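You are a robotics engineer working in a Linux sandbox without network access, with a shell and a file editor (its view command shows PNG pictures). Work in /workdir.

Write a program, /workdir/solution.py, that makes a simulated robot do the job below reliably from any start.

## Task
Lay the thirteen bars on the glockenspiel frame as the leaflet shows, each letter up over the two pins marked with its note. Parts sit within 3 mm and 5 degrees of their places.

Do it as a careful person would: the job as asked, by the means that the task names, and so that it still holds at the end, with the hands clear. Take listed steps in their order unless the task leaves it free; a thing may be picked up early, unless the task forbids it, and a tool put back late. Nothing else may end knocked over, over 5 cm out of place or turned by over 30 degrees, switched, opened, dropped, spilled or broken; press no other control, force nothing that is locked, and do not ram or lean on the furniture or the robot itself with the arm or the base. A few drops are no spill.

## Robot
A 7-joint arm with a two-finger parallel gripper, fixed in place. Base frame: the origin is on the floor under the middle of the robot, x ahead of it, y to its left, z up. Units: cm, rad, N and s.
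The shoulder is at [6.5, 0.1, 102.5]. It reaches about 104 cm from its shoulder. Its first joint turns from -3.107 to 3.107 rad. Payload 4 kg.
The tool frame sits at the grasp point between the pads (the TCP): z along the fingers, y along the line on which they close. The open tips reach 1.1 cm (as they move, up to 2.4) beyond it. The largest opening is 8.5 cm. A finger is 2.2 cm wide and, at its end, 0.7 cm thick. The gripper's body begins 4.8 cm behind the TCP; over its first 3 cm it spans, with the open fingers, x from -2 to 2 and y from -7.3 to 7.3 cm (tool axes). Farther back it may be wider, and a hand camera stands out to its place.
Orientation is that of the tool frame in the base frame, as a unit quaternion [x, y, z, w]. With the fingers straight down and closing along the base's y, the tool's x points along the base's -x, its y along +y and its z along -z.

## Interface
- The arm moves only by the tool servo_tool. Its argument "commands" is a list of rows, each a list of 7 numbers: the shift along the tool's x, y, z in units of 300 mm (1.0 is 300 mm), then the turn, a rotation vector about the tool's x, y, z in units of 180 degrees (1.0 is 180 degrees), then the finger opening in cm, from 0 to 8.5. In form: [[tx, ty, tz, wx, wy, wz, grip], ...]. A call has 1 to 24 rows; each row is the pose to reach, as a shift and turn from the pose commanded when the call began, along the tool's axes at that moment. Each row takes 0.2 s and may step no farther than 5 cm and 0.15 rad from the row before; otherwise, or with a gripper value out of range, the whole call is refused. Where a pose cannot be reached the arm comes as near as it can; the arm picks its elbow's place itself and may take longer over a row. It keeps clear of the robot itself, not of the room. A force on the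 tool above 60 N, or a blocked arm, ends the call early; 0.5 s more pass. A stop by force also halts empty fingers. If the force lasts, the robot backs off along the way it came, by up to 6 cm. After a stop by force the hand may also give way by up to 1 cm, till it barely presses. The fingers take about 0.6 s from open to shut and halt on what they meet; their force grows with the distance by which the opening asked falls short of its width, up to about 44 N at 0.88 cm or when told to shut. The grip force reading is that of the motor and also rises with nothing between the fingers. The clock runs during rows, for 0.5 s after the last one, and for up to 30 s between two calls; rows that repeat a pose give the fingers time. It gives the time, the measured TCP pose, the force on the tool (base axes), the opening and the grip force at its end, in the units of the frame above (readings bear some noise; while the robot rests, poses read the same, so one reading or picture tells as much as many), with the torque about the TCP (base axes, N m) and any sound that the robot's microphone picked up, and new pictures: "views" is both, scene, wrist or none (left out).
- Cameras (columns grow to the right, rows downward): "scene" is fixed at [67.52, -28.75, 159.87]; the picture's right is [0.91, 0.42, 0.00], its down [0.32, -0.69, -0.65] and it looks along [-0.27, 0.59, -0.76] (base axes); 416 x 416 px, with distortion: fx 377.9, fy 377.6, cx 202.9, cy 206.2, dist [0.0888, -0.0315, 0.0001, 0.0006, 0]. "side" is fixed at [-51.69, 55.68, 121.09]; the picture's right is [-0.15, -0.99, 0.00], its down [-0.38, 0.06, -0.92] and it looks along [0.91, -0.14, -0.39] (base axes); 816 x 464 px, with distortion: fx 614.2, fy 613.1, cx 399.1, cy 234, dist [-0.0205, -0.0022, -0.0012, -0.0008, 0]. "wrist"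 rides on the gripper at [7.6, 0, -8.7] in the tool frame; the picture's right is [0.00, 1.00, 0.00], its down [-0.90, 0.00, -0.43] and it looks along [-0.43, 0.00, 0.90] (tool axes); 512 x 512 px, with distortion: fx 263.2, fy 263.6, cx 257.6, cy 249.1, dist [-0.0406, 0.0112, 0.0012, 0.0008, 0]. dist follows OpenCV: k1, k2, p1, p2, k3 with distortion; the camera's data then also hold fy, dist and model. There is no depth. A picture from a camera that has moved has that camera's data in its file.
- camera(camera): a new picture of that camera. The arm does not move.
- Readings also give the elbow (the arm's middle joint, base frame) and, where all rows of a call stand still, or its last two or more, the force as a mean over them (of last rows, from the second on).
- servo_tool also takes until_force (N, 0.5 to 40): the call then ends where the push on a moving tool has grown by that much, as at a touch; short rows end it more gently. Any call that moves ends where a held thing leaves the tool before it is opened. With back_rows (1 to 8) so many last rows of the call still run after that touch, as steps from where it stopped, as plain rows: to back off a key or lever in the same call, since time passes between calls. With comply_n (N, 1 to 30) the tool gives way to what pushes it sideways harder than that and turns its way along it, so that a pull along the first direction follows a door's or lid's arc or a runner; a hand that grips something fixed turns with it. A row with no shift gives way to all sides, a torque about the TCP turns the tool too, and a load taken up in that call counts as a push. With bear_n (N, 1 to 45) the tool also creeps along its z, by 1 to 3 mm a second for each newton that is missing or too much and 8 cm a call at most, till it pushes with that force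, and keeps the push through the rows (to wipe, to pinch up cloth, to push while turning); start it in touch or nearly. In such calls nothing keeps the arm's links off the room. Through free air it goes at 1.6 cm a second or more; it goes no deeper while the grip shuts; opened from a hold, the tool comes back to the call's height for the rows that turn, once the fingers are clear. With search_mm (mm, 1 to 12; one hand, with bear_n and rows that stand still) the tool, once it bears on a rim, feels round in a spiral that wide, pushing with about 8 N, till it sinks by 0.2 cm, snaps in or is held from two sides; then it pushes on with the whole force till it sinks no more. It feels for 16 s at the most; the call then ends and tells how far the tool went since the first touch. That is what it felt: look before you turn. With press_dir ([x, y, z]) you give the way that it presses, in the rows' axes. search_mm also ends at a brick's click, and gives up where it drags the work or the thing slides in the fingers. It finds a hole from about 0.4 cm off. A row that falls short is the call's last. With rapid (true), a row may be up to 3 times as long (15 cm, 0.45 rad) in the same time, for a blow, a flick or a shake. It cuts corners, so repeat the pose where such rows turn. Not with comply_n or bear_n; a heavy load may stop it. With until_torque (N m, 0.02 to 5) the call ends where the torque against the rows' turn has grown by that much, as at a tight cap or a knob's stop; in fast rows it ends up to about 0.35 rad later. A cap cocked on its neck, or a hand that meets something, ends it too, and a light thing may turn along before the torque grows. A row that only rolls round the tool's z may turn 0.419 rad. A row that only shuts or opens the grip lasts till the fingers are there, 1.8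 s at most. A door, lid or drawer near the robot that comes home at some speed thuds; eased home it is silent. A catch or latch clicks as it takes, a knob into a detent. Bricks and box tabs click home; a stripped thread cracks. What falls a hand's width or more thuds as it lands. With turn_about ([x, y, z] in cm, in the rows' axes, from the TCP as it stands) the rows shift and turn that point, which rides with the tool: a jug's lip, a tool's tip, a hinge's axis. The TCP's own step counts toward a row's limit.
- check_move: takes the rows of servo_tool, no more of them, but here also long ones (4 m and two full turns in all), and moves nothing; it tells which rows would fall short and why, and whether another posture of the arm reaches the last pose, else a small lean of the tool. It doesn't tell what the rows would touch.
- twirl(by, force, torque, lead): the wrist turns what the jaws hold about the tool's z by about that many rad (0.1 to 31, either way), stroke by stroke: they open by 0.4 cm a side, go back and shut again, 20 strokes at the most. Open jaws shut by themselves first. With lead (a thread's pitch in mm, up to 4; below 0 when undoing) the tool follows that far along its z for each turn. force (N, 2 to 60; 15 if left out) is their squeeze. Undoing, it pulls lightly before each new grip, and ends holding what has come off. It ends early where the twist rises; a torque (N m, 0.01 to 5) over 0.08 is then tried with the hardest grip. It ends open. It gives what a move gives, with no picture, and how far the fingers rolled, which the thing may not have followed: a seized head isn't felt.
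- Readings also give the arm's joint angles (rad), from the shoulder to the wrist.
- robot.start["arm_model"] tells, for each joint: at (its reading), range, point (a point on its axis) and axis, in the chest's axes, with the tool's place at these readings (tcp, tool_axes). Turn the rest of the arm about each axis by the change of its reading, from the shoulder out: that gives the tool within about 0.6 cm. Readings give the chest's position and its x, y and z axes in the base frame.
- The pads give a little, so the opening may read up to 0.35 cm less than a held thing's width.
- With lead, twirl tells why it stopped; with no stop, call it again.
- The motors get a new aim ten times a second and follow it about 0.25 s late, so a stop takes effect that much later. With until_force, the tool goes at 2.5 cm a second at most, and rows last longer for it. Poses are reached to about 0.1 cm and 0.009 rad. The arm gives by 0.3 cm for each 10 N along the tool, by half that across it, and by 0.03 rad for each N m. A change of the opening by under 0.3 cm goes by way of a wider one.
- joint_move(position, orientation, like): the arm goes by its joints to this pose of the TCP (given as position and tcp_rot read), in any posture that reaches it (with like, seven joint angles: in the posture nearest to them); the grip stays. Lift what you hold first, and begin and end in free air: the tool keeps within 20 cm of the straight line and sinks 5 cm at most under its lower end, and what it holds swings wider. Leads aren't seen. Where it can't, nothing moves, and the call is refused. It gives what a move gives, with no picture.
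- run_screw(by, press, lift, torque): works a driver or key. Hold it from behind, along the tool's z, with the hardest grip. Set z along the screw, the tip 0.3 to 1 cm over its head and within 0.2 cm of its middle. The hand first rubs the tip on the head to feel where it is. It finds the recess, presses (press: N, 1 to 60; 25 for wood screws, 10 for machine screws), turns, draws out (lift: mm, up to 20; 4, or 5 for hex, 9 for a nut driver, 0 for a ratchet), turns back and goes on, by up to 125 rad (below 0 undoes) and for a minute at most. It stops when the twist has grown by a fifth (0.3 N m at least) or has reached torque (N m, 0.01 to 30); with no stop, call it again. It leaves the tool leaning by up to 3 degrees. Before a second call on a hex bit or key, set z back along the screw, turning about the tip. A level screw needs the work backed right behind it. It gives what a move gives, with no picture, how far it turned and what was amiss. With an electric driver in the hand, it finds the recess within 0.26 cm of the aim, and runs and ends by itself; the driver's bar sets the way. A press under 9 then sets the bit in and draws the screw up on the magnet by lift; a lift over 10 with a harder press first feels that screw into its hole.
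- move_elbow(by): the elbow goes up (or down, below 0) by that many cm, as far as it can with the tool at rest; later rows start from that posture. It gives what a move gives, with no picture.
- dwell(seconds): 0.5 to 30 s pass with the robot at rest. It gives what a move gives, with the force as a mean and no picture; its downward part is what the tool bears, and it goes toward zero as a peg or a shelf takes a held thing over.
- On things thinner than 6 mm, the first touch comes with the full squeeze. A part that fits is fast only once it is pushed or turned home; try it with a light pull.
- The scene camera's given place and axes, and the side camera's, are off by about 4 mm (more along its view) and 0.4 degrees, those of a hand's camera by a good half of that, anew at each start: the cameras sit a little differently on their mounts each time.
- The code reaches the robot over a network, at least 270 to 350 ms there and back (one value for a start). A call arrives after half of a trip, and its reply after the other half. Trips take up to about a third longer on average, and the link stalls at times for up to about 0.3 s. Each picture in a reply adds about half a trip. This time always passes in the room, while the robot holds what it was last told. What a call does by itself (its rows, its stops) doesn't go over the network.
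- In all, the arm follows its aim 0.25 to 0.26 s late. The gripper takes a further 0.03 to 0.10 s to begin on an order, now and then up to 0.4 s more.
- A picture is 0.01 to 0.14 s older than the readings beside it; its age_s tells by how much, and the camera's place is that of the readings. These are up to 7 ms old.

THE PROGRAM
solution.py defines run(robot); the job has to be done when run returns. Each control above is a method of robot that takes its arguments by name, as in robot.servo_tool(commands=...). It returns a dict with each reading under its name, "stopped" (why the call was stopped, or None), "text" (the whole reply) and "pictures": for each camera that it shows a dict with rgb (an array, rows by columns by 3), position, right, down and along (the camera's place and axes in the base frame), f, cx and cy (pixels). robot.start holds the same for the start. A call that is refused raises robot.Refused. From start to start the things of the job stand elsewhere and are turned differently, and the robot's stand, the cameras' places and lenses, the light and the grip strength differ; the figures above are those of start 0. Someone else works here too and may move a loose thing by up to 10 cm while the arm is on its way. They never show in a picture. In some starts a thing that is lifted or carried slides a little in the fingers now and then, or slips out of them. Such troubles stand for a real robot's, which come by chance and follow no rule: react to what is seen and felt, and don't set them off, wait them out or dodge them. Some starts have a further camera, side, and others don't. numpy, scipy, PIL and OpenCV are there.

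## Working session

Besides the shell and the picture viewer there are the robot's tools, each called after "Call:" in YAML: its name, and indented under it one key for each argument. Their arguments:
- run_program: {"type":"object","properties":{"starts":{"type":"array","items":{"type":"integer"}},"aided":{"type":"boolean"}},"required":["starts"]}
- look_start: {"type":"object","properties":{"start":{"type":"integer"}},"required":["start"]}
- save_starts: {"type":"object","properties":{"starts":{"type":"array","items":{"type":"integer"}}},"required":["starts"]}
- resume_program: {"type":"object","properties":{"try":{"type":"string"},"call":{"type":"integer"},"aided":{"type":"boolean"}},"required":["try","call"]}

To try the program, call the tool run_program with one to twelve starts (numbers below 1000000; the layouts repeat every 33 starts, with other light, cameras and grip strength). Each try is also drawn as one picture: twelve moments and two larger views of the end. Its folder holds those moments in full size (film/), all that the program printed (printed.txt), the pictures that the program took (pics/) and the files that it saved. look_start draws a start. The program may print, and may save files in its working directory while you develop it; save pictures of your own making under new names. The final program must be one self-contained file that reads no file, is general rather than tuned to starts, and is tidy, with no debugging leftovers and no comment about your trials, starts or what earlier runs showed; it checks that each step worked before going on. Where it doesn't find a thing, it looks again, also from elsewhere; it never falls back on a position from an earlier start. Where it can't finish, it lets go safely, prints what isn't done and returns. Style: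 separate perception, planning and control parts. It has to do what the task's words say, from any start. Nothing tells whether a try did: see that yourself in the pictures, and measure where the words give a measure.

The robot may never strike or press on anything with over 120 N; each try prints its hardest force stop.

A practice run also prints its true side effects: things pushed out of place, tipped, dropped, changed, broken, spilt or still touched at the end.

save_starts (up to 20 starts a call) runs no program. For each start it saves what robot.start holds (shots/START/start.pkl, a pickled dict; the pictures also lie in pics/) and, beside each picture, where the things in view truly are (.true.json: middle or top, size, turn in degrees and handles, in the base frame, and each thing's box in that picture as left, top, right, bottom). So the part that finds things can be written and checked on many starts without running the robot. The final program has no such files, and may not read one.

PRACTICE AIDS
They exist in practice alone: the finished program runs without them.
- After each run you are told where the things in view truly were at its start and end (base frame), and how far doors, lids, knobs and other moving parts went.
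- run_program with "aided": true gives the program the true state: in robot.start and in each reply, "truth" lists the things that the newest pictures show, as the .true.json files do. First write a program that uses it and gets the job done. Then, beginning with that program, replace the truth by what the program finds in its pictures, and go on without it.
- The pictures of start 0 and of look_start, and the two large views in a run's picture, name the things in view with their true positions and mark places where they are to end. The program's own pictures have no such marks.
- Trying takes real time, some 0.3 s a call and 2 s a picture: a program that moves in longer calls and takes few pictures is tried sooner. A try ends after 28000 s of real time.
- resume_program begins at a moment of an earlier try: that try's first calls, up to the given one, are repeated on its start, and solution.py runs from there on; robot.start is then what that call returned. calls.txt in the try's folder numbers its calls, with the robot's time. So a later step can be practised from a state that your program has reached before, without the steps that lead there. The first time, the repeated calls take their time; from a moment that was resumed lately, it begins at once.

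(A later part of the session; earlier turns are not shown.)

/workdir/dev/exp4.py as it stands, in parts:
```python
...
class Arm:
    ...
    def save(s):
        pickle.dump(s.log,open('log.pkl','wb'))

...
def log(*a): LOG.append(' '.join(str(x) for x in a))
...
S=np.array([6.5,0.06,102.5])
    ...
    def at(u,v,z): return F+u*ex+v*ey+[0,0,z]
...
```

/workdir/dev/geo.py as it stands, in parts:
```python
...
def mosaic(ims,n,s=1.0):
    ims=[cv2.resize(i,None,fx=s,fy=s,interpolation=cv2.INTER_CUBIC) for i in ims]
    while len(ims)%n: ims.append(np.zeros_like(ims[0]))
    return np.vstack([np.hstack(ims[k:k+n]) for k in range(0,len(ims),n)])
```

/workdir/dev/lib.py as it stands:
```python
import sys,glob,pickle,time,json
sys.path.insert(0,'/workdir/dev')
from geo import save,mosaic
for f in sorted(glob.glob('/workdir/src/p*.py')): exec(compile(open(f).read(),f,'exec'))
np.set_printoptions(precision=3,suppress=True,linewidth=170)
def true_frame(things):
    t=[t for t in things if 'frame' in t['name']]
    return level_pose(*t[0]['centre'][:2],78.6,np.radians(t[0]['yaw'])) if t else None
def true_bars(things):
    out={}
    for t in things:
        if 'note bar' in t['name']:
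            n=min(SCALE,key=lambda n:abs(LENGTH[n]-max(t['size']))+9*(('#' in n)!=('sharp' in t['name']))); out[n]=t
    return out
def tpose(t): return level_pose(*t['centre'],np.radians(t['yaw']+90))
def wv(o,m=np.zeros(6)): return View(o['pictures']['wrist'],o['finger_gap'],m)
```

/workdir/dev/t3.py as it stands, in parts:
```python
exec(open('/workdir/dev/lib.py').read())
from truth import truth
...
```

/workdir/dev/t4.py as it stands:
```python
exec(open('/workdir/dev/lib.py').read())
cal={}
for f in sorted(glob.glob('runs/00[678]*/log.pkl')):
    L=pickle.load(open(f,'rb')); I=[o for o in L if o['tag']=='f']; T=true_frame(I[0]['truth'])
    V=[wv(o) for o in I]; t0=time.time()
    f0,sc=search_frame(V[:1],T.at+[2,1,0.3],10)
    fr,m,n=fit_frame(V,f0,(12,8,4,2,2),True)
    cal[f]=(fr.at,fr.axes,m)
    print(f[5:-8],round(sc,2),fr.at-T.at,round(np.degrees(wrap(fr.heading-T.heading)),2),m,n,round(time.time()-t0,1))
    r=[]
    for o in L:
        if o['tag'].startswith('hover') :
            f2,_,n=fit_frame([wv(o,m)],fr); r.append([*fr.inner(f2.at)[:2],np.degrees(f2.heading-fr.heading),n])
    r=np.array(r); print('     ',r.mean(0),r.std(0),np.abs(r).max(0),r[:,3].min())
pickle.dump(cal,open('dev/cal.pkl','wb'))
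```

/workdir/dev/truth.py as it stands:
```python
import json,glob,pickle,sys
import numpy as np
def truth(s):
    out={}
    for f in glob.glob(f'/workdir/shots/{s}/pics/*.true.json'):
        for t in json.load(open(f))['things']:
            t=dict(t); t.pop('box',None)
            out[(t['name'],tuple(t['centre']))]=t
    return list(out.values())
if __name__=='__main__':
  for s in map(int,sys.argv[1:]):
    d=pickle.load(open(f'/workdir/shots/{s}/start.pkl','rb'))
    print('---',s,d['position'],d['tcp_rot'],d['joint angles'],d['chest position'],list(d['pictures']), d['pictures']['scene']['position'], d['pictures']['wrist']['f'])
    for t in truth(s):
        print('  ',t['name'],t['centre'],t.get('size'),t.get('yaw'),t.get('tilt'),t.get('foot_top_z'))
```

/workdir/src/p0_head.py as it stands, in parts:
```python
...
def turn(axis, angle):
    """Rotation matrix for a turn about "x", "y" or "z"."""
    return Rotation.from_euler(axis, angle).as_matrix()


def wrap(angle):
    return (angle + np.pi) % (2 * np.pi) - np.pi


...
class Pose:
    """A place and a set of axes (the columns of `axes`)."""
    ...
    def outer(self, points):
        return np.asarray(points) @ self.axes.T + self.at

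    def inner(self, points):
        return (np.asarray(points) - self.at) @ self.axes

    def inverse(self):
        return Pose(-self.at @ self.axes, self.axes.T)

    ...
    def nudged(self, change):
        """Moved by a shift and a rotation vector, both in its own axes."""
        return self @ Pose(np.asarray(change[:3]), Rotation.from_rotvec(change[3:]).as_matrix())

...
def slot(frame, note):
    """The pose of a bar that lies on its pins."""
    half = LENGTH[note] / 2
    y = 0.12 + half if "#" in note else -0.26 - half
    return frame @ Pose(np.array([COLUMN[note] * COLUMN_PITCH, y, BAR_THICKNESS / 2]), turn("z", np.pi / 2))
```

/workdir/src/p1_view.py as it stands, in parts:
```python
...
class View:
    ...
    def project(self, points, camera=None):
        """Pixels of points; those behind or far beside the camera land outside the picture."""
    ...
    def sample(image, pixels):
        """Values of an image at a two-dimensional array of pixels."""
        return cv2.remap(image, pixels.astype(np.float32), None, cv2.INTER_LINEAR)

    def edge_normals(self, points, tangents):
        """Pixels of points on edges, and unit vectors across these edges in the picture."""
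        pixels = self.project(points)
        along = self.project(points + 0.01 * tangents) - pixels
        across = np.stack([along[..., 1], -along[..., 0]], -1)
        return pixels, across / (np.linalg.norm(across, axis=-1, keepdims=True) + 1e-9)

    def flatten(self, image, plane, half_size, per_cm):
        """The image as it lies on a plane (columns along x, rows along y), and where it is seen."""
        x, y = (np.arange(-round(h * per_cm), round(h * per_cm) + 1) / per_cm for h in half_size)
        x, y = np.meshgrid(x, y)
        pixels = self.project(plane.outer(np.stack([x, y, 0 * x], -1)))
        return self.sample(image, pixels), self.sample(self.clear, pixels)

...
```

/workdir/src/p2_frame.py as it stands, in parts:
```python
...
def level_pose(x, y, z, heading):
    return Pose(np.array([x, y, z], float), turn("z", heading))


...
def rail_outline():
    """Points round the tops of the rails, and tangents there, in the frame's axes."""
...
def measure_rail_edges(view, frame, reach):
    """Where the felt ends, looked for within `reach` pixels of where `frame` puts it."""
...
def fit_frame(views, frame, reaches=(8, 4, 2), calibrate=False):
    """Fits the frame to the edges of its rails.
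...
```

```bash
cd /workdir; sed -i '/outward = -outward/d' src/p2_frame.py; python dev/t4.py; python dev/truth.py 0 | cut -c1-100 | head -30
```

```text
006_start0 0.71 [ 0.145  0.132 -0.003] -0.11 [-0.037  0.041  0.253 -0.001 -0.003  0.005] 1126 1.4
      [ 0.003 -0.008 -0.048 98.75 ] [ 0.039  0.01   0.136 22.185] [  0.06    0.023   0.242 122.   ] 71.0
006_start1 0.66 [0.185 0.052 0.019] -0.09 [ 0.092  0.298 -0.025 -0.002  0.002  0.001] 1144 1.4
      [-0.    -0.013 -0.03  92.   ] [ 0.037  0.033  0.093 21.514] [  0.075   0.051   0.22  124.   ] 69.0
006_start2 0.73 [ 0.226 -0.028 -0.026] -0.29 [ 0.037  0.12   0.303 -0.    -0.005  0.001] 1113 1.2
      [ 0.029 -0.031 -0.069 81.385] [ 0.07   0.038  0.105 21.942] [  0.149   0.077   0.275 119.   ] 35.0
006_start3 0.64 [ 0.026  0.028 -0.035] -0.14 [ 0.065 -0.    -0.42  -0.    -0.002  0.   ] 1148 1.4
      [ 0.004 -0.021 -0.032 97.6  ] [ 0.042  0.023  0.124 18.342] [  0.077   0.071   0.271 127.   ] 73.0
007_start10 0.66 [ 0.169  0.024 -0.046] -0.22 [ 0.269  0.097 -0.228 -0.     0.    -0.003] 1129 1.1
      [-0.082 -0.016  0.067 94.2  ] [ 0.065  0.025  0.193 19.348] [  0.156   0.047   0.454 117.   ] 49.0
007_start3 0.63 [ 0.025  0.015 -0.027] -0.21 [ 0.112  0.031 -0.409  0.001 -0.003  0.001] 1137 1.2
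      [ 0.001 -0.025 -0.048 92.385] [ 0.036  0.026  0.096 23.163] [  0.06    0.07    0.245 126.   ] 45.0
007_start4 0.73 [ 0.017 -0.063 -0.035] -0.15 [ 0.004  0.218  0.325 -0.003  0.    -0.001] 1117 1.0
      [-0.06  -0.025 -0.119 88.769] [ 0.079  0.026  0.155 24.045] [  0.18    0.063   0.331 123.   ] 32.0
007_start6 0.69 [ 0.052 -0.023 -0.129] -0.14 [ 0.005 -0.316  0.158 -0.003  0.004  0.006] 1068 1.3
      [-0.005 -0.027 -0.138 81.083] [ 0.07   0.025  0.107 22.929] [  0.138   0.068   0.26  131.   ] 34.0
007_start7 0.65 [ 0.006  0.129 -0.08 ] 0.16 [ 0.072 -0.024 -0.205 -0.003  0.001  0.   ] 1095 1.1
      [-0.033 -0.016 -0.082 81.231] [ 0.093  0.025  0.075 23.623] [  0.168   0.056   0.197 119.   ] 32.0
007_start8 0.7 [0.082 0.168 0.022] -0.23 [0.103 0.294 0.346 0.    0.002 0.   ] 1119 1.3
      [-0.061 -0.017 -0.042 86.   ] [ 0.043  0.032  0.091 24.664] [  0.119   0.067   0.174 131.   ] 34.0
008_start0 0.7 [ 0.141  0.145 -0.014] -0.05 [-0.04   0.026  0.261 -0.001 -0.003  0.003] 1108 1.4
      [-0.091  0.001  0.229 85.615] [ 0.066  0.016  0.14  21.949] [  0.16    0.026   0.378 118.   ] 35.0
008_start10 0.66 [ 0.14   0.038 -0.04 ] -0.1 [ 0.208  0.084 -0.235 -0.002  0.002 -0.005] 1118 1.2
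      [-0.042 -0.009  0.065 86.692] [ 0.076  0.022  0.126 23.312] [  0.13    0.045   0.22  132.   ] 47.0
008_start11 0.67 [ 0.049 -0.02  -0.111] -0.03 [-0.034 -0.212 -0.064 -0.006  0.002 -0.002] 1070 1.1
      [-0.045  0.01   0.083 82.769] [ 0.052  0.016  0.122 25.305] [  0.108   0.037   0.378 127.   ] 34.0
008_start6 0.7 [ 0.07  -0.003 -0.16 ] -0.14 [ 0.027 -0.314  0.181 -0.001  0.002  0.006] 1081 1.2
      [-0.048 -0.029  0.113 79.769] [ 0.052  0.023  0.109 20.283] [  0.11    0.07    0.235 118.   ] 42.0
008_start9 0.7 [ 0.151 -0.026 -0.054] -0.62 [ 0.103 -0.115 -0.019 -0.004 -0.002  0.008] 1121 1.2
      [-0.054 -0.003  0.115 87.231] [ 0.041  0.06   0.098 22.794] [  0.123   0.091   0.309 118.   ] 47.0
--- 0 [0.02, 47.57, 101.26] [0.0, 1.0, 0.0, 0.0] [1.686, 0.433, -0.012, 1.41, 0.005, 1.299, 1.443] [
   natural note bar [13.7, 63.8, 77.9] [2.0, 11.2, 0.5] -57.0 0 [77.7, 78.2]
   sharp note bar [18.6, 57.4, 77.9] [2.0, 10.9, 0.5] -55.0 0 [77.7, 78.2]
   natural note bar [73.1, 5.1, 77.9] [2.0, 10.6, 0.5] -43.0 0 [77.7, 78.2]
   sharp note bar [59.1, 17.6, 77.9] [2.0, 10.3, 0.5] -42.0 0 [77.7, 78.2]
   natural note bar [9.3, 70.5, 77.9] [2.0, 10.0, 0.5] -57.0 0 [77.7, 78.2]
   natural note bar [62.9, 14.8, 77.9] [2.0, 9.7, 0.5] -45.0 0 [77.7, 78.2]
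   sharp note bar [23.1, 50.7, 77.9] [2.0, 9.4, 0.5] -54.0 0 [77.7, 78.2]
   natural note bar [16.3, 60.7, 77.9] [2.0, 9.2, 0.5] -52.0 0 [77.7, 78.2]
   sharp note bar [69.7, 8.3, 77.9] [2.0, 8.9, 0.5] -46.0 0 [77.7, 78.2]
   natural note bar [55.6, 20.9, 77.9] [2.0, 8.6, 0.5] -44.0 0 [77.7, 78.2]
   sharp note bar [11.6, 67.3, 77.9] [2.0, 8.4, 0.5] -54.0 0 [77.7, 78.2]
   natural note bar [66.3, 11.6, 77.9] [2.0, 8.2, 0.5] -42.0 0 [77.7, 78.2]
   natural note bar [20.7, 54.0, 77.9] [2.0, 7.9, 0.5] -57.0 0 [77.7, 78.2]
   bar rest [16.3, 60.7, 76.8] [29.0, 15.0, 1.7] -55.0 0 [76.0, 77.7]
   computer mouse [-31.6, 66.5, 78.3] [8.6, 12.4, 4.6] 53.0 0 [76.0, 80.6]
   metronome switch [28.8, 73.3, 79.2] None None None None
```

```bash
cd /workdir; cat > src/p3_bars.py <<'E'

# =============================================================================
# Perception: the bars
# =============================================================================

@lru_cache
def bar_outline():
    """Points on a bar's edges (x as a share of its length), their tangents and weights,
    and the normals of the two faces that meet there."""
    x, y, z = np.eye(3)
    half_width, half_thickness = BAR_WIDTH / 2, BAR_THICKNESS / 2
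    rows = []
    for face in (-1, 1):
        for side in (-1, 1):
            rows += [(t, side * half_width * y + face * half_thickness * z, x, 1.0, face * z, side * y)
                     for t in np.linspace(-0.46, 0.46, 14)]
            rows += [(side / 2, t * y + face * half_thickness * z, y, 1.5, face * z, side * x)
                     for t in np.linspace(-0.7, 0.7, 5)]
            rows += [(side / 2, face * half_width * y, z, 1.5, face * y, side * x)]
            rows += [(side * HOLE_SHARE, np.array([HOLE_RADIUS * np.cos(a), HOLE_RADIUS * np.sin(a), face * half_thickness]),
                      np.array([-np.sin(a), np.cos(a), 0]), 1.0, face * z, face * z) for a in np.arange(8) * np.pi / 4]
    return [np.array(column) for column in zip(*rows)]


def outline_scores(views, places, axes, lengths, blur):
    """For each of many poses of a bar, how well the pictures show its edges, from 0 to 1."""
    share, offset, tangent, weight, first_face, second_face = bar_outline()
    to_outer = axes.transpose(0, 2, 1)
    local = offset + (lengths[:, None] * share)[..., None] * [1, 0, 0]
    points = local @ to_outer + places[:, None]
    total, count = 0.0, 0.0
    for view in views:
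        sight = ((view.camera.at - places)[:, None] @ axes) - local
        sight /= np.linalg.norm(sight, axis=-1, keepdims=True)
        facing, facing_too = (sight * first_face).sum(-1), (sight * second_face).sum(-1)
        pixels, across = view.edge_normals(points, tangent @ to_outer)
        shown = weight * np.clip(2 * np.maximum(facing, facing_too), 0, 1) * view.sample(view.clear, pixels)
        tone, step = view.tone(blur), 1.2 * blur * across
        contrast = np.linalg.norm(view.sample(tone, pixels + step) - view.sample(tone, pixels - step), axis=-1)
        total += (shown * contrast / (contrast + 0.3)).sum(1)
        count += shown.sum(1)
    return total / np.maximum(count, 30)


def fit_bar(views, pose, length, spread, length_spread=0.0, rounds=12, tries=120):
    """Fits a bar to its edges by a shrinking random search.

    `spread` tells how far its pose may be off: three shifts and three turns in the bar's own axes.
    Returns the pose, the length and the outline score.
    """
    spread = np.r_[spread, length_spread]
    free = np.flatnonzero(spread)
    random = np.random.default_rng(0)
    mean, scatter = np.zeros(len(free)), np.eye(len(free))
    for round_ in range(rounds):
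        draws = mean + random.standard_normal((tries, len(free))) @ np.linalg.cholesky(scatter).T
        draws[0] = mean
        change = np.zeros((tries, 7))
        change[:, free] = draws * spread[free]
        scores = outline_scores(views, pose.outer(change[:, :3]),
                                pose.axes @ Rotation.from_rotvec(change[:, 3:6]).as_matrix(),
                                length + change[:, 6], blur=2.0 if round_ < rounds // 3 else 1.0)
        best = np.argsort(0.002 * (draws ** 2).sum(1) - scores)[:tries // 8]
        scatter = 0.3 * scatter + 0.7 * (draws[best] - mean).T @ (draws[best] - mean) / len(best)
        mean = draws[best].mean(0)
    return pose.nudged(change[0, :6]), length + change[0, 6], scores[0]


LETTER_PER_CM, LETTER_HALF_SIZE = 20, (0.85, 0.75)


@lru_cache
def letter_template(note):
    """A note's print as it lies on its bar: light on the black sharps, dark on the naturals."""
    if "#" in note:
        boxes, half_height, pen = [(-0.68, -0.02), (0.14, 0.72)], 0.39, 0.15
    elif len(note) == 2:
        boxes, half_height, pen = [(-0.55, 0.3), (0.5, 0.62)], 0.48, 0.15
    else:
        half = {"A": 0.45, "C": 0.43, "G": 0.44, "D": 0.39}.get(note, 0.36)
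        boxes, half_height, pen = [(-half, half)], 0.48, 0.15
    fine = 5 * LETTER_PER_CM
    size = np.round(np.multiply(LETTER_HALF_SIZE, LETTER_PER_CM)).astype(int) * 2 + 1
    canvas = np.zeros(5 * size[::-1], np.float32)
    for sign, (left, right) in zip(note, boxes):
        for stroke in LETTER_STROKES[sign]:
            points = np.array(stroke) / 8 * [right - left, 2 * half_height] + [left, -half_height]
            cv2.polylines(canvas, [np.int32(points * fine + 2.5 * size)], False, 1, round(pen * fine))
    template = cv2.GaussianBlur(cv2.resize(canvas, size, interpolation=cv2.INTER_AREA), (0, 0), 1.0)
    return stroke_contrast(template if "#" in note else -template)


def stroke_contrast(patch):
    return patch - cv2.GaussianBlur(patch, (0, 0), 0.25 * LETTER_PER_CM, borderType=cv2.BORDER_REFLECT)


def letter_scores(views, pose, notes):
    """How well the face along the pose's z shows each note's letter, upright, from -1 to 1."""
    face = pose @ Pose(UP * BAR_THICKNESS / 2, turn("z", -np.pi / 2))
    scores = np.zeros(len(notes))
    for view in views:
        patch, seen = view.flatten(view.tone(0.5), face, LETTER_HALF_SIZE, LETTER_PER_CM)
        sight = face.inner(view.camera.at)
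        if seen.mean() > 0.9 and sight[2] > 0.3 * np.linalg.norm(sight):
            patch = stroke_contrast(patch.mean(2))
            scores = np.maximum(scores, [
                cv2.matchTemplate(patch, letter_template(n)[2:-2, 2:-2], cv2.TM_CCOEFF_NORMED).max() for n in notes])
    return scores


def grey_strips(view, middle, radius, least=0.25):
    """Level poses, at the height of `middle`, where a picture shows a grey strip of a bar's size."""
    per_cm, size = 4, 7
    plane = Pose(middle, np.eye(3))
    grey, seen = view.flatten(view.greyness, plane, (radius + size,) * 2, per_cm)
    grey = grey * seen + 0.45 * (1 - seen)
    x, y = np.meshgrid(*[np.arange(-size * per_cm, size * per_cm + 1) / per_cm] * 2)
    headings = np.radians(np.arange(0, 180, 6))
    responses = []
    for heading in headings:
        along, across = x * np.cos(heading) + y * np.sin(heading), y * np.cos(heading) - x * np.sin(heading)
        core = (np.abs(along) < 4.2) & (np.abs(across) < 0.8)
        flanks = [(np.abs(along) < 4.2) & (np.abs(across - side * 1.6) < 0.35) for side in (-1, 1)]
        ends = (np.abs(np.abs(along) - 6.2) < 0.5) & (np.abs(across) < 0.8)
        core, left, right, ends = (cv2.matchTemplate(grey, np.float32(m / m.sum()), cv2.TM_CCORR)
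                                   for m in (core, *flanks, ends))
        responses.append(core - 0.5 * np.maximum(left, right) - 0.2 * np.minimum(left, right) - 0.3 * ends)
    response, best_heading = np.max(responses, axis=0), headings[np.argmax(responses, axis=0)]
    x, y = np.meshgrid(*[np.arange(len(response)) / per_cm - (len(response) - 1) / per_cm / 2] * 2)
    strips = []
    while response.max() > least and len(strips) < 20:
        peak = np.unravel_index(response.argmax(), response.shape)
        strips.append(level_pose(*(middle + [x[peak], y[peak], 0]), best_heading[peak]))
        local = strips[-1].inner(middle + np.stack([x, y, 0 * x], -1))
        response[(np.abs(local[..., 0]) < 5.5) & (np.abs(local[..., 1]) < 1.6)] = 0
    return strips

E
cat > dev/t5.py <<'E'
exec(open('/workdir/dev/lib.py').read())
cal=pickle.load(open('dev/cal.pkl','rb'))
pat={}; E=[]; conf=[]
for f in sorted(glob.glob('runs/00[78]*/log.pkl')):
    L=pickle.load(open(f,'rb')); m=cal[f][2]; e=[]; t0=time.time()
    for o in L:
        if o['tag'].startswith('look'):
            n=o['tag'].split()[1]; t=true_bars(o['truth'])[n]
            if t['tilt'] or t['centre'][2]<77.5: continue
            v=wv(o,m); T=tpose(t); rg=np.random.default_rng(1)
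            p0=T.nudged(rg.normal(size=6)*[.3,.15,0,0,0,.03]); p0=Pose(np.r_[p0.at[:2],cal[f][0][2]-0.65],p0.axes)
            p,l,s=fit_bar([v],p0,LENGTH[n]+rg.normal()*.5,[.5,.25,0,0,0,.05],0.8)
            ls=letter_scores([v],p,SCALE); lr=letter_scores([v],p.nudged([0,0,0,0,0,np.pi]),SCALE); k=SCALE.index(n)
            e.append([*T.inner(p.at),np.degrees(wrap(p.heading-T.heading)),l-LENGTH[n],s,ls[k],ls[k]-np.delete(ls,k).max(),ls[k]-lr[k]])
            conf.append((k,ls,lr))
            pat.setdefault(n,[]).append(v.flatten(v.tone(.5),p@Pose(UP*.25,turn('z',-np.pi/2)),LETTER_HALF_SIZE,LETTER_PER_CM)[0].mean(2))
    e=np.array(e); print(f[5:-8],round((time.time()-t0)/len(e),2),'\n  ',e.mean(0),'\n  ',e.std(0),'\n  ',e.min(0))
def nm(a): a=a-a.min(); return (255*a/a.max()).astype(np.uint8)[::-1]
A=np.hstack([nm(np.median([stroke_contrast(p)/stroke_contrast(p).std() for p in pat[n]],0)) for n in SCALE]); B=np.hstack([nm(letter_template(n)) for n in SCALE])
save('a.png',cv2.resize(np.vstack([np.dstack([A]*3),np.dstack([B]*3),np.dstack([A,B,B])]),None,fx=4,fy=4,interpolation=cv2.INTER_CUBIC))
for k,n in enumerate(SCALE): print(n.ljust(2),np.median([c[1] for c in conf if c[0]==k],0).round(2),np.median([c[2][k] for c in conf if c[0]==k]).round(2))
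E
python dev/t5.py
```

```text
007_start10 0.12 
   [ 0.006 -0.054  0.004 -0.249  0.019  0.729  0.903  0.185  0.423] 
   [0.031 0.032 0.    0.291 0.055 0.111 0.029 0.135 0.213] 
   [-0.07  -0.094  0.004 -0.61  -0.113  0.554  0.816  0.035  0.118]
007_start3 0.11 
   [-0.1    0.015  0.023 -0.361 -0.003  0.711  0.894  0.182  0.456] 
   [0.042 0.04  0.    0.399 0.057 0.108 0.032 0.139 0.209] 
   [-0.165 -0.053  0.023 -0.759 -0.11   0.547  0.815  0.016  0.119]
007_start4 0.14 
   [-0.103 -0.059  0.015 -0.504  0.022  0.678  0.896  0.18   0.445] 
   [0.064 0.036 0.    0.314 0.061 0.094 0.031 0.141 0.207] 
   [-0.222 -0.101  0.015 -1.16  -0.063  0.537  0.807  0.031  0.101]
007_start6 0.17 
   [-0.127 -0.029 -0.079 -0.108  0.107  0.672  0.886  0.176  0.393] 
   [0.056 0.035 0.    0.25  0.07  0.118 0.037 0.124 0.209] 
   [-0.231 -0.102 -0.079 -0.513 -0.019  0.472  0.768  0.035  0.102]
007_start7 0.14 
   [-0.07   0.064 -0.03   0.212  0.064  0.682  0.886  0.178  0.425] 
   [0.038 0.025 0.    0.32  0.037 0.12  0.027 0.119 0.21 ] 
   [-0.14   0.018 -0.03  -0.351 -0.006  0.496  0.82   0.049  0.094]
007_start8 0.12 
   [ 0.017  0.05   0.072 -0.468  0.038  0.71   0.891  0.186  0.444] 
   [0.047 0.037 0.    0.255 0.112 0.117 0.033 0.135 0.211] 
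   [-0.097  0.002  0.072 -0.786 -0.074  0.532  0.815  0.024  0.116]
008_start0 0.15 
   [ 0.055  0.009  0.036 -0.023  0.063  0.707  0.898  0.191  0.449] 
   [0.048 0.04  0.    0.324 0.107 0.115 0.03  0.14  0.208] 
   [-0.04  -0.06   0.036 -0.545 -0.086  0.537  0.825  0.034  0.131]
008_start10 0.15 
   [ 0.002 -0.049  0.01  -0.066  0.047  0.718  0.902  0.192  0.448] 
   [0.029 0.03  0.    0.303 0.057 0.113 0.035 0.136 0.214] 
   [-0.044 -0.113  0.01  -0.568 -0.043  0.556  0.799  0.049  0.114]
008_start11 0.15 
   [-0.177 -0.05  -0.061  0.157  0.034  0.703  0.902  0.18   0.446] 
   [0.024 0.02  0.    0.284 0.051 0.113 0.033 0.132 0.211] 
   [-0.218 -0.076 -0.061 -0.353 -0.046  0.538  0.828  0.042  0.126]
008_start6 0.12 
   [-0.131 -0.028 -0.11  -0.163  0.091  0.67   0.885  0.178  0.413] 
   [0.056 0.034 0.    0.28  0.087 0.118 0.035 0.126 0.199] 
   [-0.25  -0.089 -0.11  -0.693 -0.029  0.496  0.787  0.038  0.099]
008_start9 0.11 
   [ 0.04  -0.111 -0.004 -0.694 -0.017  0.706  0.899  0.195  0.459] 
   [0.04  0.045 0.    0.217 0.035 0.104 0.03  0.149 0.213] 
   [-0.021 -0.18  -0.004 -1.087 -0.082  0.547  0.831  0.042  0.131]
C  [0.9  0.06 0.74 0.17 0.45 0.44 0.08 0.72 0.13 0.21 0.   0.59 0.81] 0.67
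C# [0.11 0.92 0.05 0.8  0.27 0.26 0.5  0.06 0.81 0.11 0.3  0.18 0.  ] 0.33
D  [0.68 0.   0.92 0.1  0.48 0.5  0.07 0.61 0.02 0.19 0.   0.72 0.63] 0.74
D# [0.22 0.79 0.17 0.9  0.29 0.24 0.54 0.15 0.77 0.1  0.33 0.22 0.11] 0.28
E  [0.64 0.17 0.63 0.22 0.89 0.79 0.19 0.67 0.13 0.23 0.04 0.79 0.51] 0.59
F  [0.46 0.24 0.52 0.24 0.77 0.9  0.11 0.52 0.17 0.38 0.07 0.67 0.24] 0.22
F# [0.14 0.52 0.06 0.49 0.21 0.15 0.82 0.06 0.57 0.22 0.47 0.12 0.02] 0.39
G  [0.83 0.   0.71 0.11 0.47 0.52 0.03 0.87 0.06 0.23 0.   0.65 0.78] 0.64
G# [0.14 0.85 0.09 0.82 0.23 0.26 0.61 0.11 0.92 0.06 0.37 0.21 0.08] 0.26
A  [0.21 0.07 0.17 0.13 0.22 0.36 0.22 0.21 0.03 0.89 0.21 0.35 0.11] 0.16
A# [0.15 0.42 0.06 0.34 0.12 0.06 0.5  0.08 0.47 0.21 0.91 0.05 0.05] 0.53
B  [0.69 0.04 0.76 0.17 0.71 0.62 0.19 0.68 0.13 0.3  0.   0.93 0.65] 0.82
C' [0.67 0.   0.64 0.12 0.33 0.31 0.06 0.55 0.04 0.05 0.13 0.47 0.91] 0.27
```

View /workdir/dev/a.png

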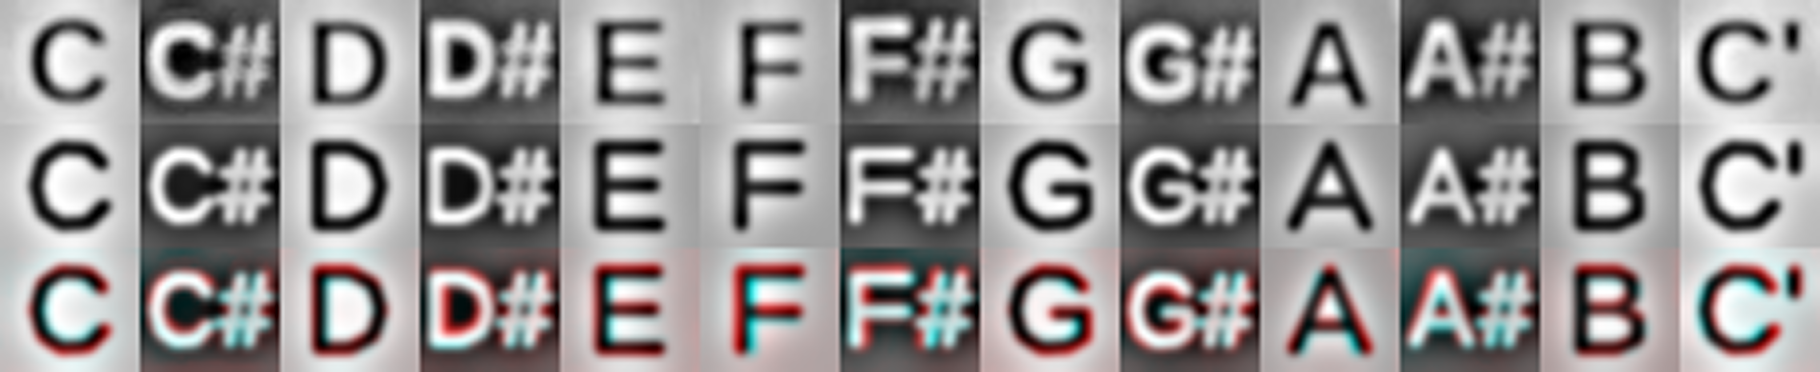

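```bash
cd /workdir; cat >> dev/lib.py <<'E'
def draw(v,pose,L,im=None,col=(0,255,0),s=2):
    if im is None: im=cv2.resize(np.uint8(255*(v.rgb/255)**.7),None,fx=s,fy=s,interpolation=cv2.INTER_CUBIC)
    sh,off,t,w,f1,f2=bar_outline(); loc=off+(L*sh)[:,None]*[1,0,0]; d=pose.inner(v.camera.at)-loc
    vis=np.maximum((d*f1).sum(1),(d*f2).sum(1))>0
    for p in v.project(pose.outer(loc[vis])): cv2.circle(im,tuple(np.int32(((p+.5)*s-.5)*8).tolist()),8,col,-1,cv2.LINE_AA,3)
    return im
def drawf(v,fr,im,col=(0,255,255),s=2):
    P=list(fr.outer(rail_outline()[0]))
    for n in SCALE:
        for k in(-1,1): P.append(slot(fr,n).outer([k*HOLE_SHARE*LENGTH[n],0,0.9]))
    for p in v.project(np.array(P)): cv2.circle(im,tuple(np.int32(((p+.5)*s-.5)*8).tolist()),8,col,-1,cv2.LINE_AA,3)
    return im
def tool(o): return Pose(np.array(o['position']),Rotation.from_quat(o['tcp_rot']).as_matrix())
E
cat > dev/t6.py <<'E'
exec(open('/workdir/dev/lib.py').read())
cal=pickle.load(open('dev/cal.pkl','rb')); ims=[]
for f in sorted(glob.glob('runs/008*/log.pkl')):
    L=pickle.load(open(f,'rb')); m=cal[f][2]; fr=Pose(*cal[f][:2]); e=[]; e2=[]; t0=time.time()
    for o in L:
        if o['tag'].startswith('hover'):
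            n=o['tag'].split()[1]; t=true_bars(o['truth'])[n]; TF=true_frame(o['truth'])
            v=wv(o,m); T=tpose(t); rg=np.random.default_rng(1)
            fr,_,k=fit_frame([v],fr)
            p0=T.nudged([.15,0,.2,0,.03,0])
            p,l,s=fit_bar([v],p0,LENGTH[n],[.3,.1,.3,.01,.06,.01],rounds=18)
            rel=slot(fr,n).inverse()@p; relT=slot(TF,n).inverse()@T
            e.append([*(rel.at-relT.at),*np.degrees(Rotation.from_matrix(rel.axes).as_rotvec()),s,letter_scores([v],p,[n])[0]])
            if n in('C#','G#','F'): ims.append(drawf(v,fr,draw(v,p,l))[200:800,300:720])
        if o['tag'].startswith('placed'):
            n=o['tag'].split()[1]; v=wv(o,m); t=true_bars(o['truth'])[n]; TF=true_frame(o['truth']); T=tpose(t)
            fr,_,k=fit_frame([v],fr)
            p,l,s=fit_bar([v],slot(fr,n),LENGTH[n],[.3,.2,.3,.03,.05,.03],rounds=18)
            rel=slot(fr,n).inverse()@p; relT=slot(TF,n).inverse()@T
            e2.append([*(rel.at),*np.degrees(Rotation.from_matrix(rel.axes).as_rotvec()),s,letter_scores([v],p,[n])[0]])
    e=np.array(e); print(f[5:-8],round((time.time()-t0)/len(e),2),'\n  ',e.mean(0),'\n  ',e.std(0),'\n  ',e.min(0))
    e=np.array(e2); print('  P',e.mean(0),'\n  P',e.std(0),'\n  P',e.min(0))
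save('a.png',mosaic(ims[:3]+ims[-6:-1],4))
E
python dev/t6.py
```

```text
008_start0 0.42 
   [-0.092  0.015  0.073 -0.003 -0.002 -0.064  0.656  0.339] 
   [0.056 0.04  0.041 0.08  0.362 0.206 0.03  0.429] 
   [-0.204 -0.046  0.011 -0.165 -0.671 -0.44   0.606  0.   ]
  P [-0.079 -0.023 -0.015  0.077  1.373  0.076  0.687  0.839] 
  P [0.086 0.092 0.07  0.169 1.369 0.544 0.083 0.183] 
  P [-0.276 -0.138 -0.242 -0.228 -0.458 -1.426  0.475  0.215]
008_start10 0.43 
   [-0.083  0.025  0.064  0.045  0.452 -0.066  0.683  0.069] 
   [0.038 0.061 0.05  0.063 0.435 0.278 0.037 0.239] 
   [-0.136 -0.072 -0.023 -0.051 -0.341 -0.605  0.619  0.   ]
  P [-0.108 -0.015  0.015  0.079  1.411 -0.075  0.716  0.888] 
  P [0.039 0.061 0.056 0.219 1.453 0.228 0.053 0.034] 
  P [-0.178 -0.098 -0.087 -0.375 -0.383 -0.562  0.628  0.8  ]
008_start11 0.49 
   [-0.045  0.025  0.06   0.054  0.418 -0.2    0.66   0.865] 
   [0.059 0.05  0.096 0.06  1.303 0.367 0.032 0.04 ] 
   [-0.188 -0.08  -0.161 -0.035 -1.324 -1.208  0.602  0.785]
  P [-0.063 -0.012  0.044  0.129  0.75   0.054  0.688  0.888] 
  P [0.084 0.049 0.057 0.196 0.752 0.669 0.048 0.024] 
  P [-0.181 -0.103 -0.023 -0.159 -0.52  -0.876  0.613  0.838]
008_start6 0.46 
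   [-0.037  0.062  0.185  0.004 -0.651  0.029  0.637  0.871] 
   [0.082 0.076 0.112 0.056 0.531 0.225 0.039 0.034] 
   [-0.126 -0.05   0.083 -0.093 -1.896 -0.308  0.58   0.792]
  P [-0.102 -0.011  0.069  0.098  1.345 -0.036  0.673  0.872] 
  P [0.056 0.067 0.098 0.248 2.003 0.397 0.067 0.045] 
  P [-0.23  -0.121 -0.189 -0.43  -0.716 -0.805  0.551  0.741]
008_start9 0.4 
   [-0.08   0.031  0.037  0.029  0.322  0.131  0.655  0.861] 
   [0.063 0.052 0.063 0.064 0.998 0.236 0.049 0.051] 
   [-0.185 -0.062 -0.147 -0.073 -0.967 -0.153  0.562  0.723]
  P [-0.082  0.001 -0.072  0.037  1.081  0.047  0.694  0.865] 
  P [0.068 0.063 0.078 0.162 1.41  0.358 0.077 0.043] 
  P [-0.233 -0.093 -0.29  -0.125 -0.165 -0.32   0.581  0.775]
```

View /workdir/dev/a.png

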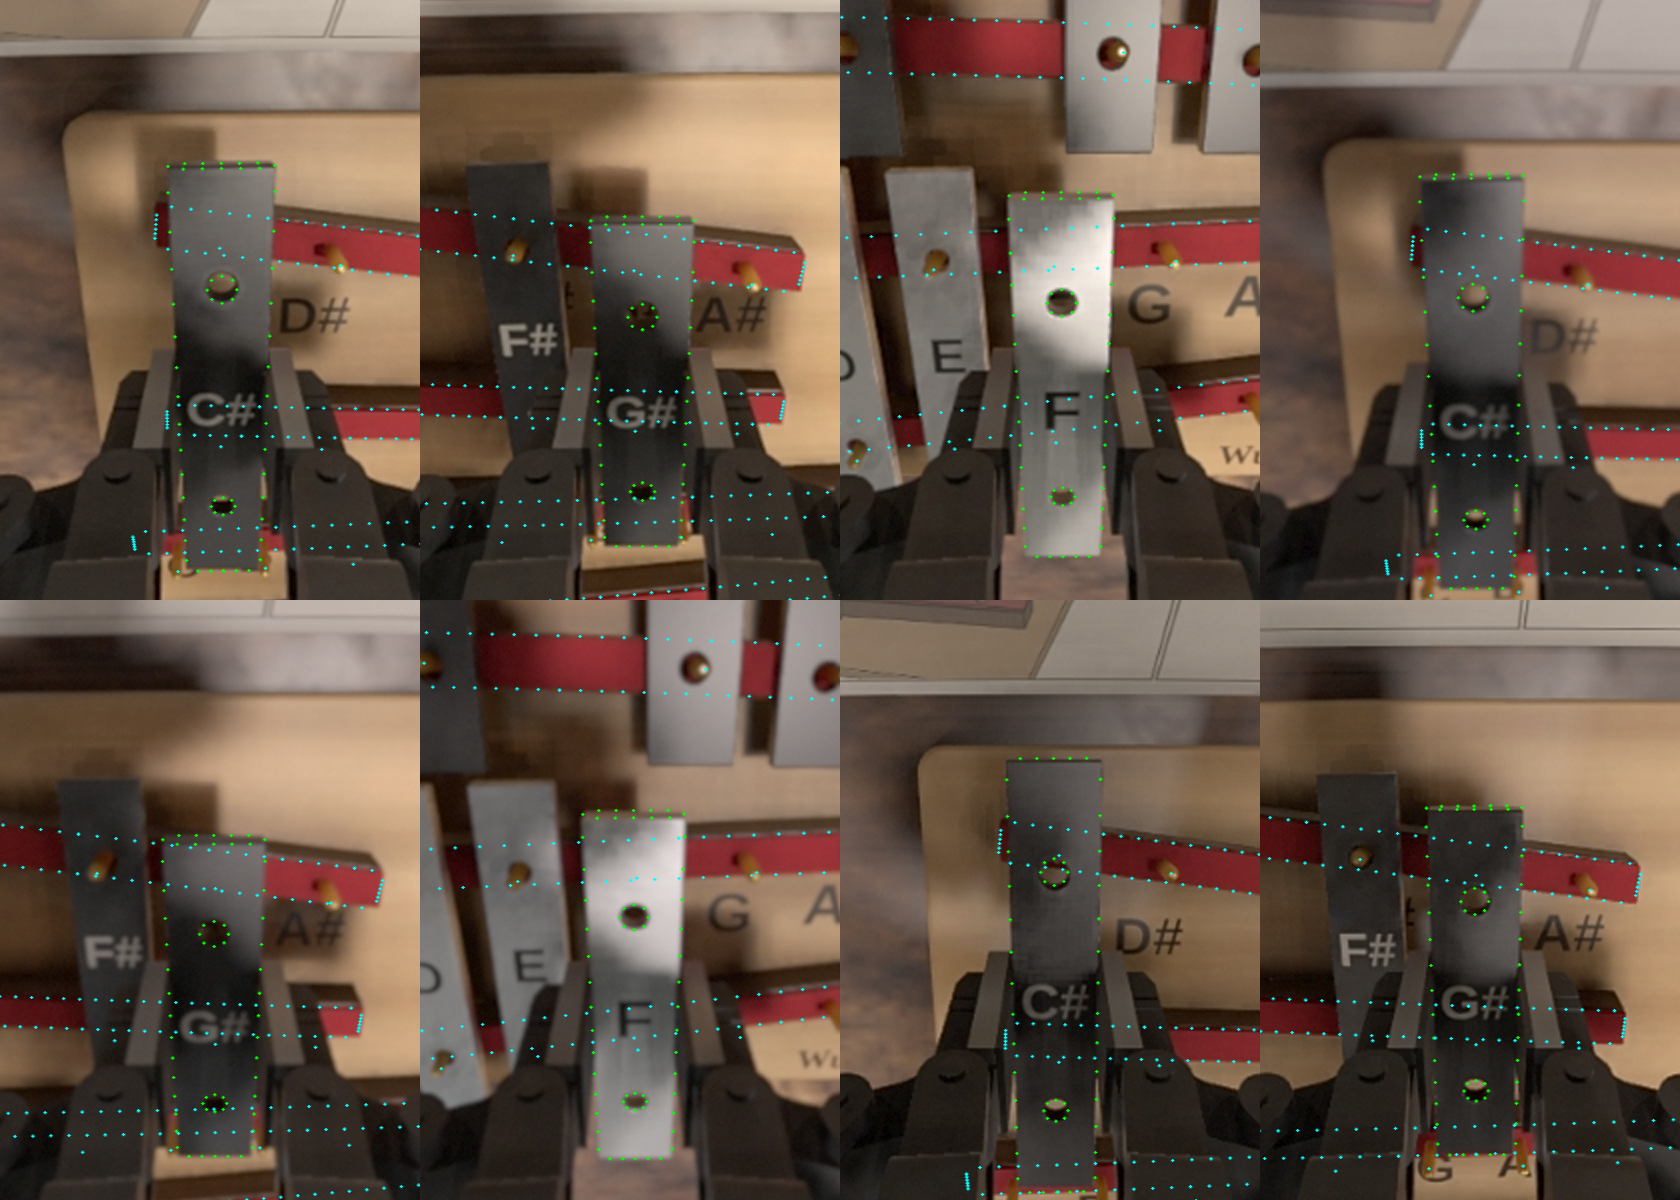

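```bash
cd /workdir; cat > dev/t7.py <<'E'
exec(open('/workdir/dev/lib.py').read())
cal=pickle.load(open('dev/cal.pkl','rb'))
D=[]
for f in sorted(cal):
    L=pickle.load(open(f,'rb')); I=[o for o in L if o['tag']=='f']; fr=Pose(*cal[f][:2]); V=[wv(o,cal[f][2]) for o in I]
    D.append((fr,V,[measure_rail_edges(v,fr,3) for v in V],cal[f][2],true_frame(I[0]['truth'])))
    for v in V: v.rgb=None; v.__dict__.pop('redness'); v.__dict__.pop('clear')
def outl(g):
    P=[];T=[]
    for x,y,a,h in g[:16].reshape(4,4):
        r=level_pose(x,y,0,a)
        for s in(-1,1):
            e=[(t*h,s*g[16],0) for t in np.linspace(-.96,.96,36)]; n=[(s*h,t*g[16],0) for t in np.linspace(-.55,.55,6)]
            P+=list(r.outer(e+n)); T+=[s*r.axes[:,1]]*36+[s*r.axes[:,0]]*6
    return np.array(P),np.array(T)
def res1(P,N,g,d,x):
    fr,V,E,m,T=d; p=fr.nudged([x[0],x[1],x[2],0,0,x[3]]); out=[]
    for v,(i,px,ac) in zip(V,E):
        c=v.stated.nudged(x[4:10]); face=((p.inner(c.at)-P[i])*N[i]).sum(1)>0
        Q=P[i]-face[:,None]*[0,0,g[17]]
        out.append(((v.project(p.outer(Q),c)-px)*ac).sum(1)+x[10])
    return np.concatenate(out)
g=np.r_[np.ravel(RAILS),RAIL_HALF_WIDTH,0.0]; X=[np.r_[0,0,0,0,d[3],0] for d in D]
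for t in (0,.1,.15,.2,.25,.3):
    g[17]=t; g[16]=0.565-0.15*t; P,N=outl(g); c=[]
    for k,d in enumerate(D):
        r=least_squares(lambda x:res1(P,N,g,d,x),X[k],loss='cauchy',f_scale=.4); X[k]=r.x; p=d[0].nudged([*r.x[:3],0,0,r.x[3]])
        c.append([r.cost,*d[4].inner(p.at),np.degrees(wrap(p.heading-d[4].heading)),r.x[10]])
    print(t,np.mean(c,0),np.std(c,0))
pickle.dump((D,X),open('/tmp/D.pkl','wb'))
from scipy.sparse import lil_matrix
g[17]=.15
def allres(z):
    g=z[:18]; P,N=outl(g); out=[]
    for k,d in enumerate(D):
        x=z[18+11*k:29+11*k]; p=d[0].nudged([*x[:3],0,0,x[3]]); out+= [res1(P,N,g,d,x),np.r_[d[4].inner(p.at)[:2]*.5,wrap(p.heading-d[4].heading)*20]]
    return np.concatenate(out)
z=np.r_[g,np.ravel(X)]; n=[sum(len(e[0]) for e in d[2])+3 for d in D]; S=lil_matrix((sum(n),len(z))); S[:,:18]=1; a=0
for k,m in enumerate(n): S[a:a+m,18+11*k:29+11*k]=1; a+=m
r=least_squares(allres,z,jac_sparsity=S,loss='cauchy',f_scale=.4,x_scale='jac',max_nfev=40); z=r.x
print(r.cost/len(D),z[:16].reshape(4,4),z[16:18])
for k,d in enumerate(D):
    x=z[18+11*k:29+11*k]; p=d[0].nudged([*x[:3],0,0,x[3]]); print(d[4].inner(p.at),np.degrees(wrap(p.heading-d[4].heading)).round(2),x[4:])
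E
time python dev/t7.py
```

```text
0 [43.58   0.04   0.088 -0.041 -0.145 -0.17 ] [4.838 0.067 0.072 0.054 0.164 0.064]
0.1 [47.136  0.042  0.09  -0.007 -0.15  -0.12 ] [4.952 0.068 0.074 0.051 0.198 0.062]
0.15 [51.513  0.042  0.091  0.01  -0.137 -0.099] [4.869 0.072 0.075 0.051 0.24  0.058]
0.2 [57.255  0.042  0.091  0.028 -0.118 -0.083] [4.733 0.076 0.075 0.05  0.282 0.053]
0.25 [63.982  0.042  0.091  0.046 -0.085 -0.07 ] [4.595 0.081 0.076 0.05  0.351 0.048]
0.3 [71.294  0.039  0.092  0.063 -0.024 -0.059] [4.499 0.082 0.077 0.05  0.489 0.043]
40.594157292833806 [[-0.028 -7.534  0.123 11.821]
 [-0.032 -2.351  0.035 11.725]
 [-1.471  2.286 -0.038  8.829]
 [-1.475  7.567 -0.129  8.893]] [ 0.543 -0.032]
[-0.026  0.194  0.038] 0.39 [-0.134 -0.016  0.26  -0.004  0.001 -0.003  0.178]
[0.099 0.165 0.066] -0.03 [ 0.096  0.241 -0.019 -0.005  0.002  0.     0.134]
[0.153 0.134 0.021] 0.13 [-0.054  0.061  0.314 -0.003 -0.001 -0.005  0.102]
[-0.046  0.037  0.008] 0.46 [-0.059 -0.055 -0.408 -0.003  0.003 -0.009  0.181]
[ 0.159  0.13  -0.003] -0.78 [ 0.378  0.019 -0.21  -0.004 -0.003  0.007  0.146]
[0.049 0.025 0.02 ] -0.67 [ 0.187 -0.061 -0.394 -0.004 -0.005  0.009  0.148]
[ 0.073 -0.032  0.002] -0.16 [-0.001  0.149  0.328 -0.006  0.001 -0.     0.244]
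[ 0.058  0.016 -0.079] -0.1 [ 0.002 -0.372  0.173 -0.005  0.004  0.006  0.029]
[-0.097  0.088 -0.046] 0.36 [ 0.051 -0.076 -0.179 -0.006  0.002 -0.003  0.068]
[-0.025  0.174  0.071] -0.54 [ 0.146  0.221  0.353 -0.003  0.001  0.006  0.148]
[-0.036  0.201  0.029] 0.46 [-0.128 -0.03   0.269 -0.004  0.    -0.005  0.153]
[ 0.068  0.119 -0.005] 0.14 [ 0.146  0.021 -0.222 -0.005  0.004 -0.008  0.147]
[-0.024 -0.033 -0.112] 0.48 [-0.079 -0.145  0.021 -0.006  0.003 -0.01   0.121]
[ 0.039  0.043 -0.11 ] 0.12 [-0.018 -0.365  0.198 -0.004  0.004  0.002  0.047]
[ 0.15   0.088 -0.021] -0.77 [ 0.129 -0.174 -0.008 -0.007 -0.002  0.011  0.269]
real	0m44.364s
user	1m0.701s
sys	0m0.847s
```

```bash
cd /workdir; cat > dev/t8.py <<'E'
exec(open('/workdir/dev/lib.py').read())
cal=pickle.load(open('dev/cal.pkl','rb')); A={}
for f in sorted(cal):
    L=pickle.load(open(f,'rb')); I=[o for o in L if o['tag']=='f']; fr=Pose(*cal[f][:2]); V=[wv(o,cal[f][2]) for o in I]
    for n in SCALE:
        for k in(-1,1):
            c=slot(fr,n).outer([k*HOLE_SHARE*LENGTH[n],0,-.25+.1])
            for j,v in enumerate(V):
                # look along the pin: mean over heights
                im,seen=v.flatten(v.redness,Pose(c,fr.axes),(.6,.6),50)
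                if seen.min()>.99: A.setdefault((n,k),{}).setdefault(j,[]).append(im)
rows=[]
for k in(1,-1):
    for j in range(4):
        rows.append(np.hstack([np.median(A[n,k][j],0)[::-1] if j in A[n,k] else np.zeros((61,61)) for n in SCALE]))
im=np.dstack([np.uint8(np.clip(np.vstack(rows)*400,0,255))]*3); im=cv2.resize(im,None,fx=2,fy=2)
for r in range(8):
    for c in range(13): cv2.circle(im,(c*122+61,r*122+61),20,(255,0,0),1)
save('a.png',im)
E
time python dev/t8.py
```

```text
real	0m2.974s
user	0m2.771s
sys	0m0.396s
```

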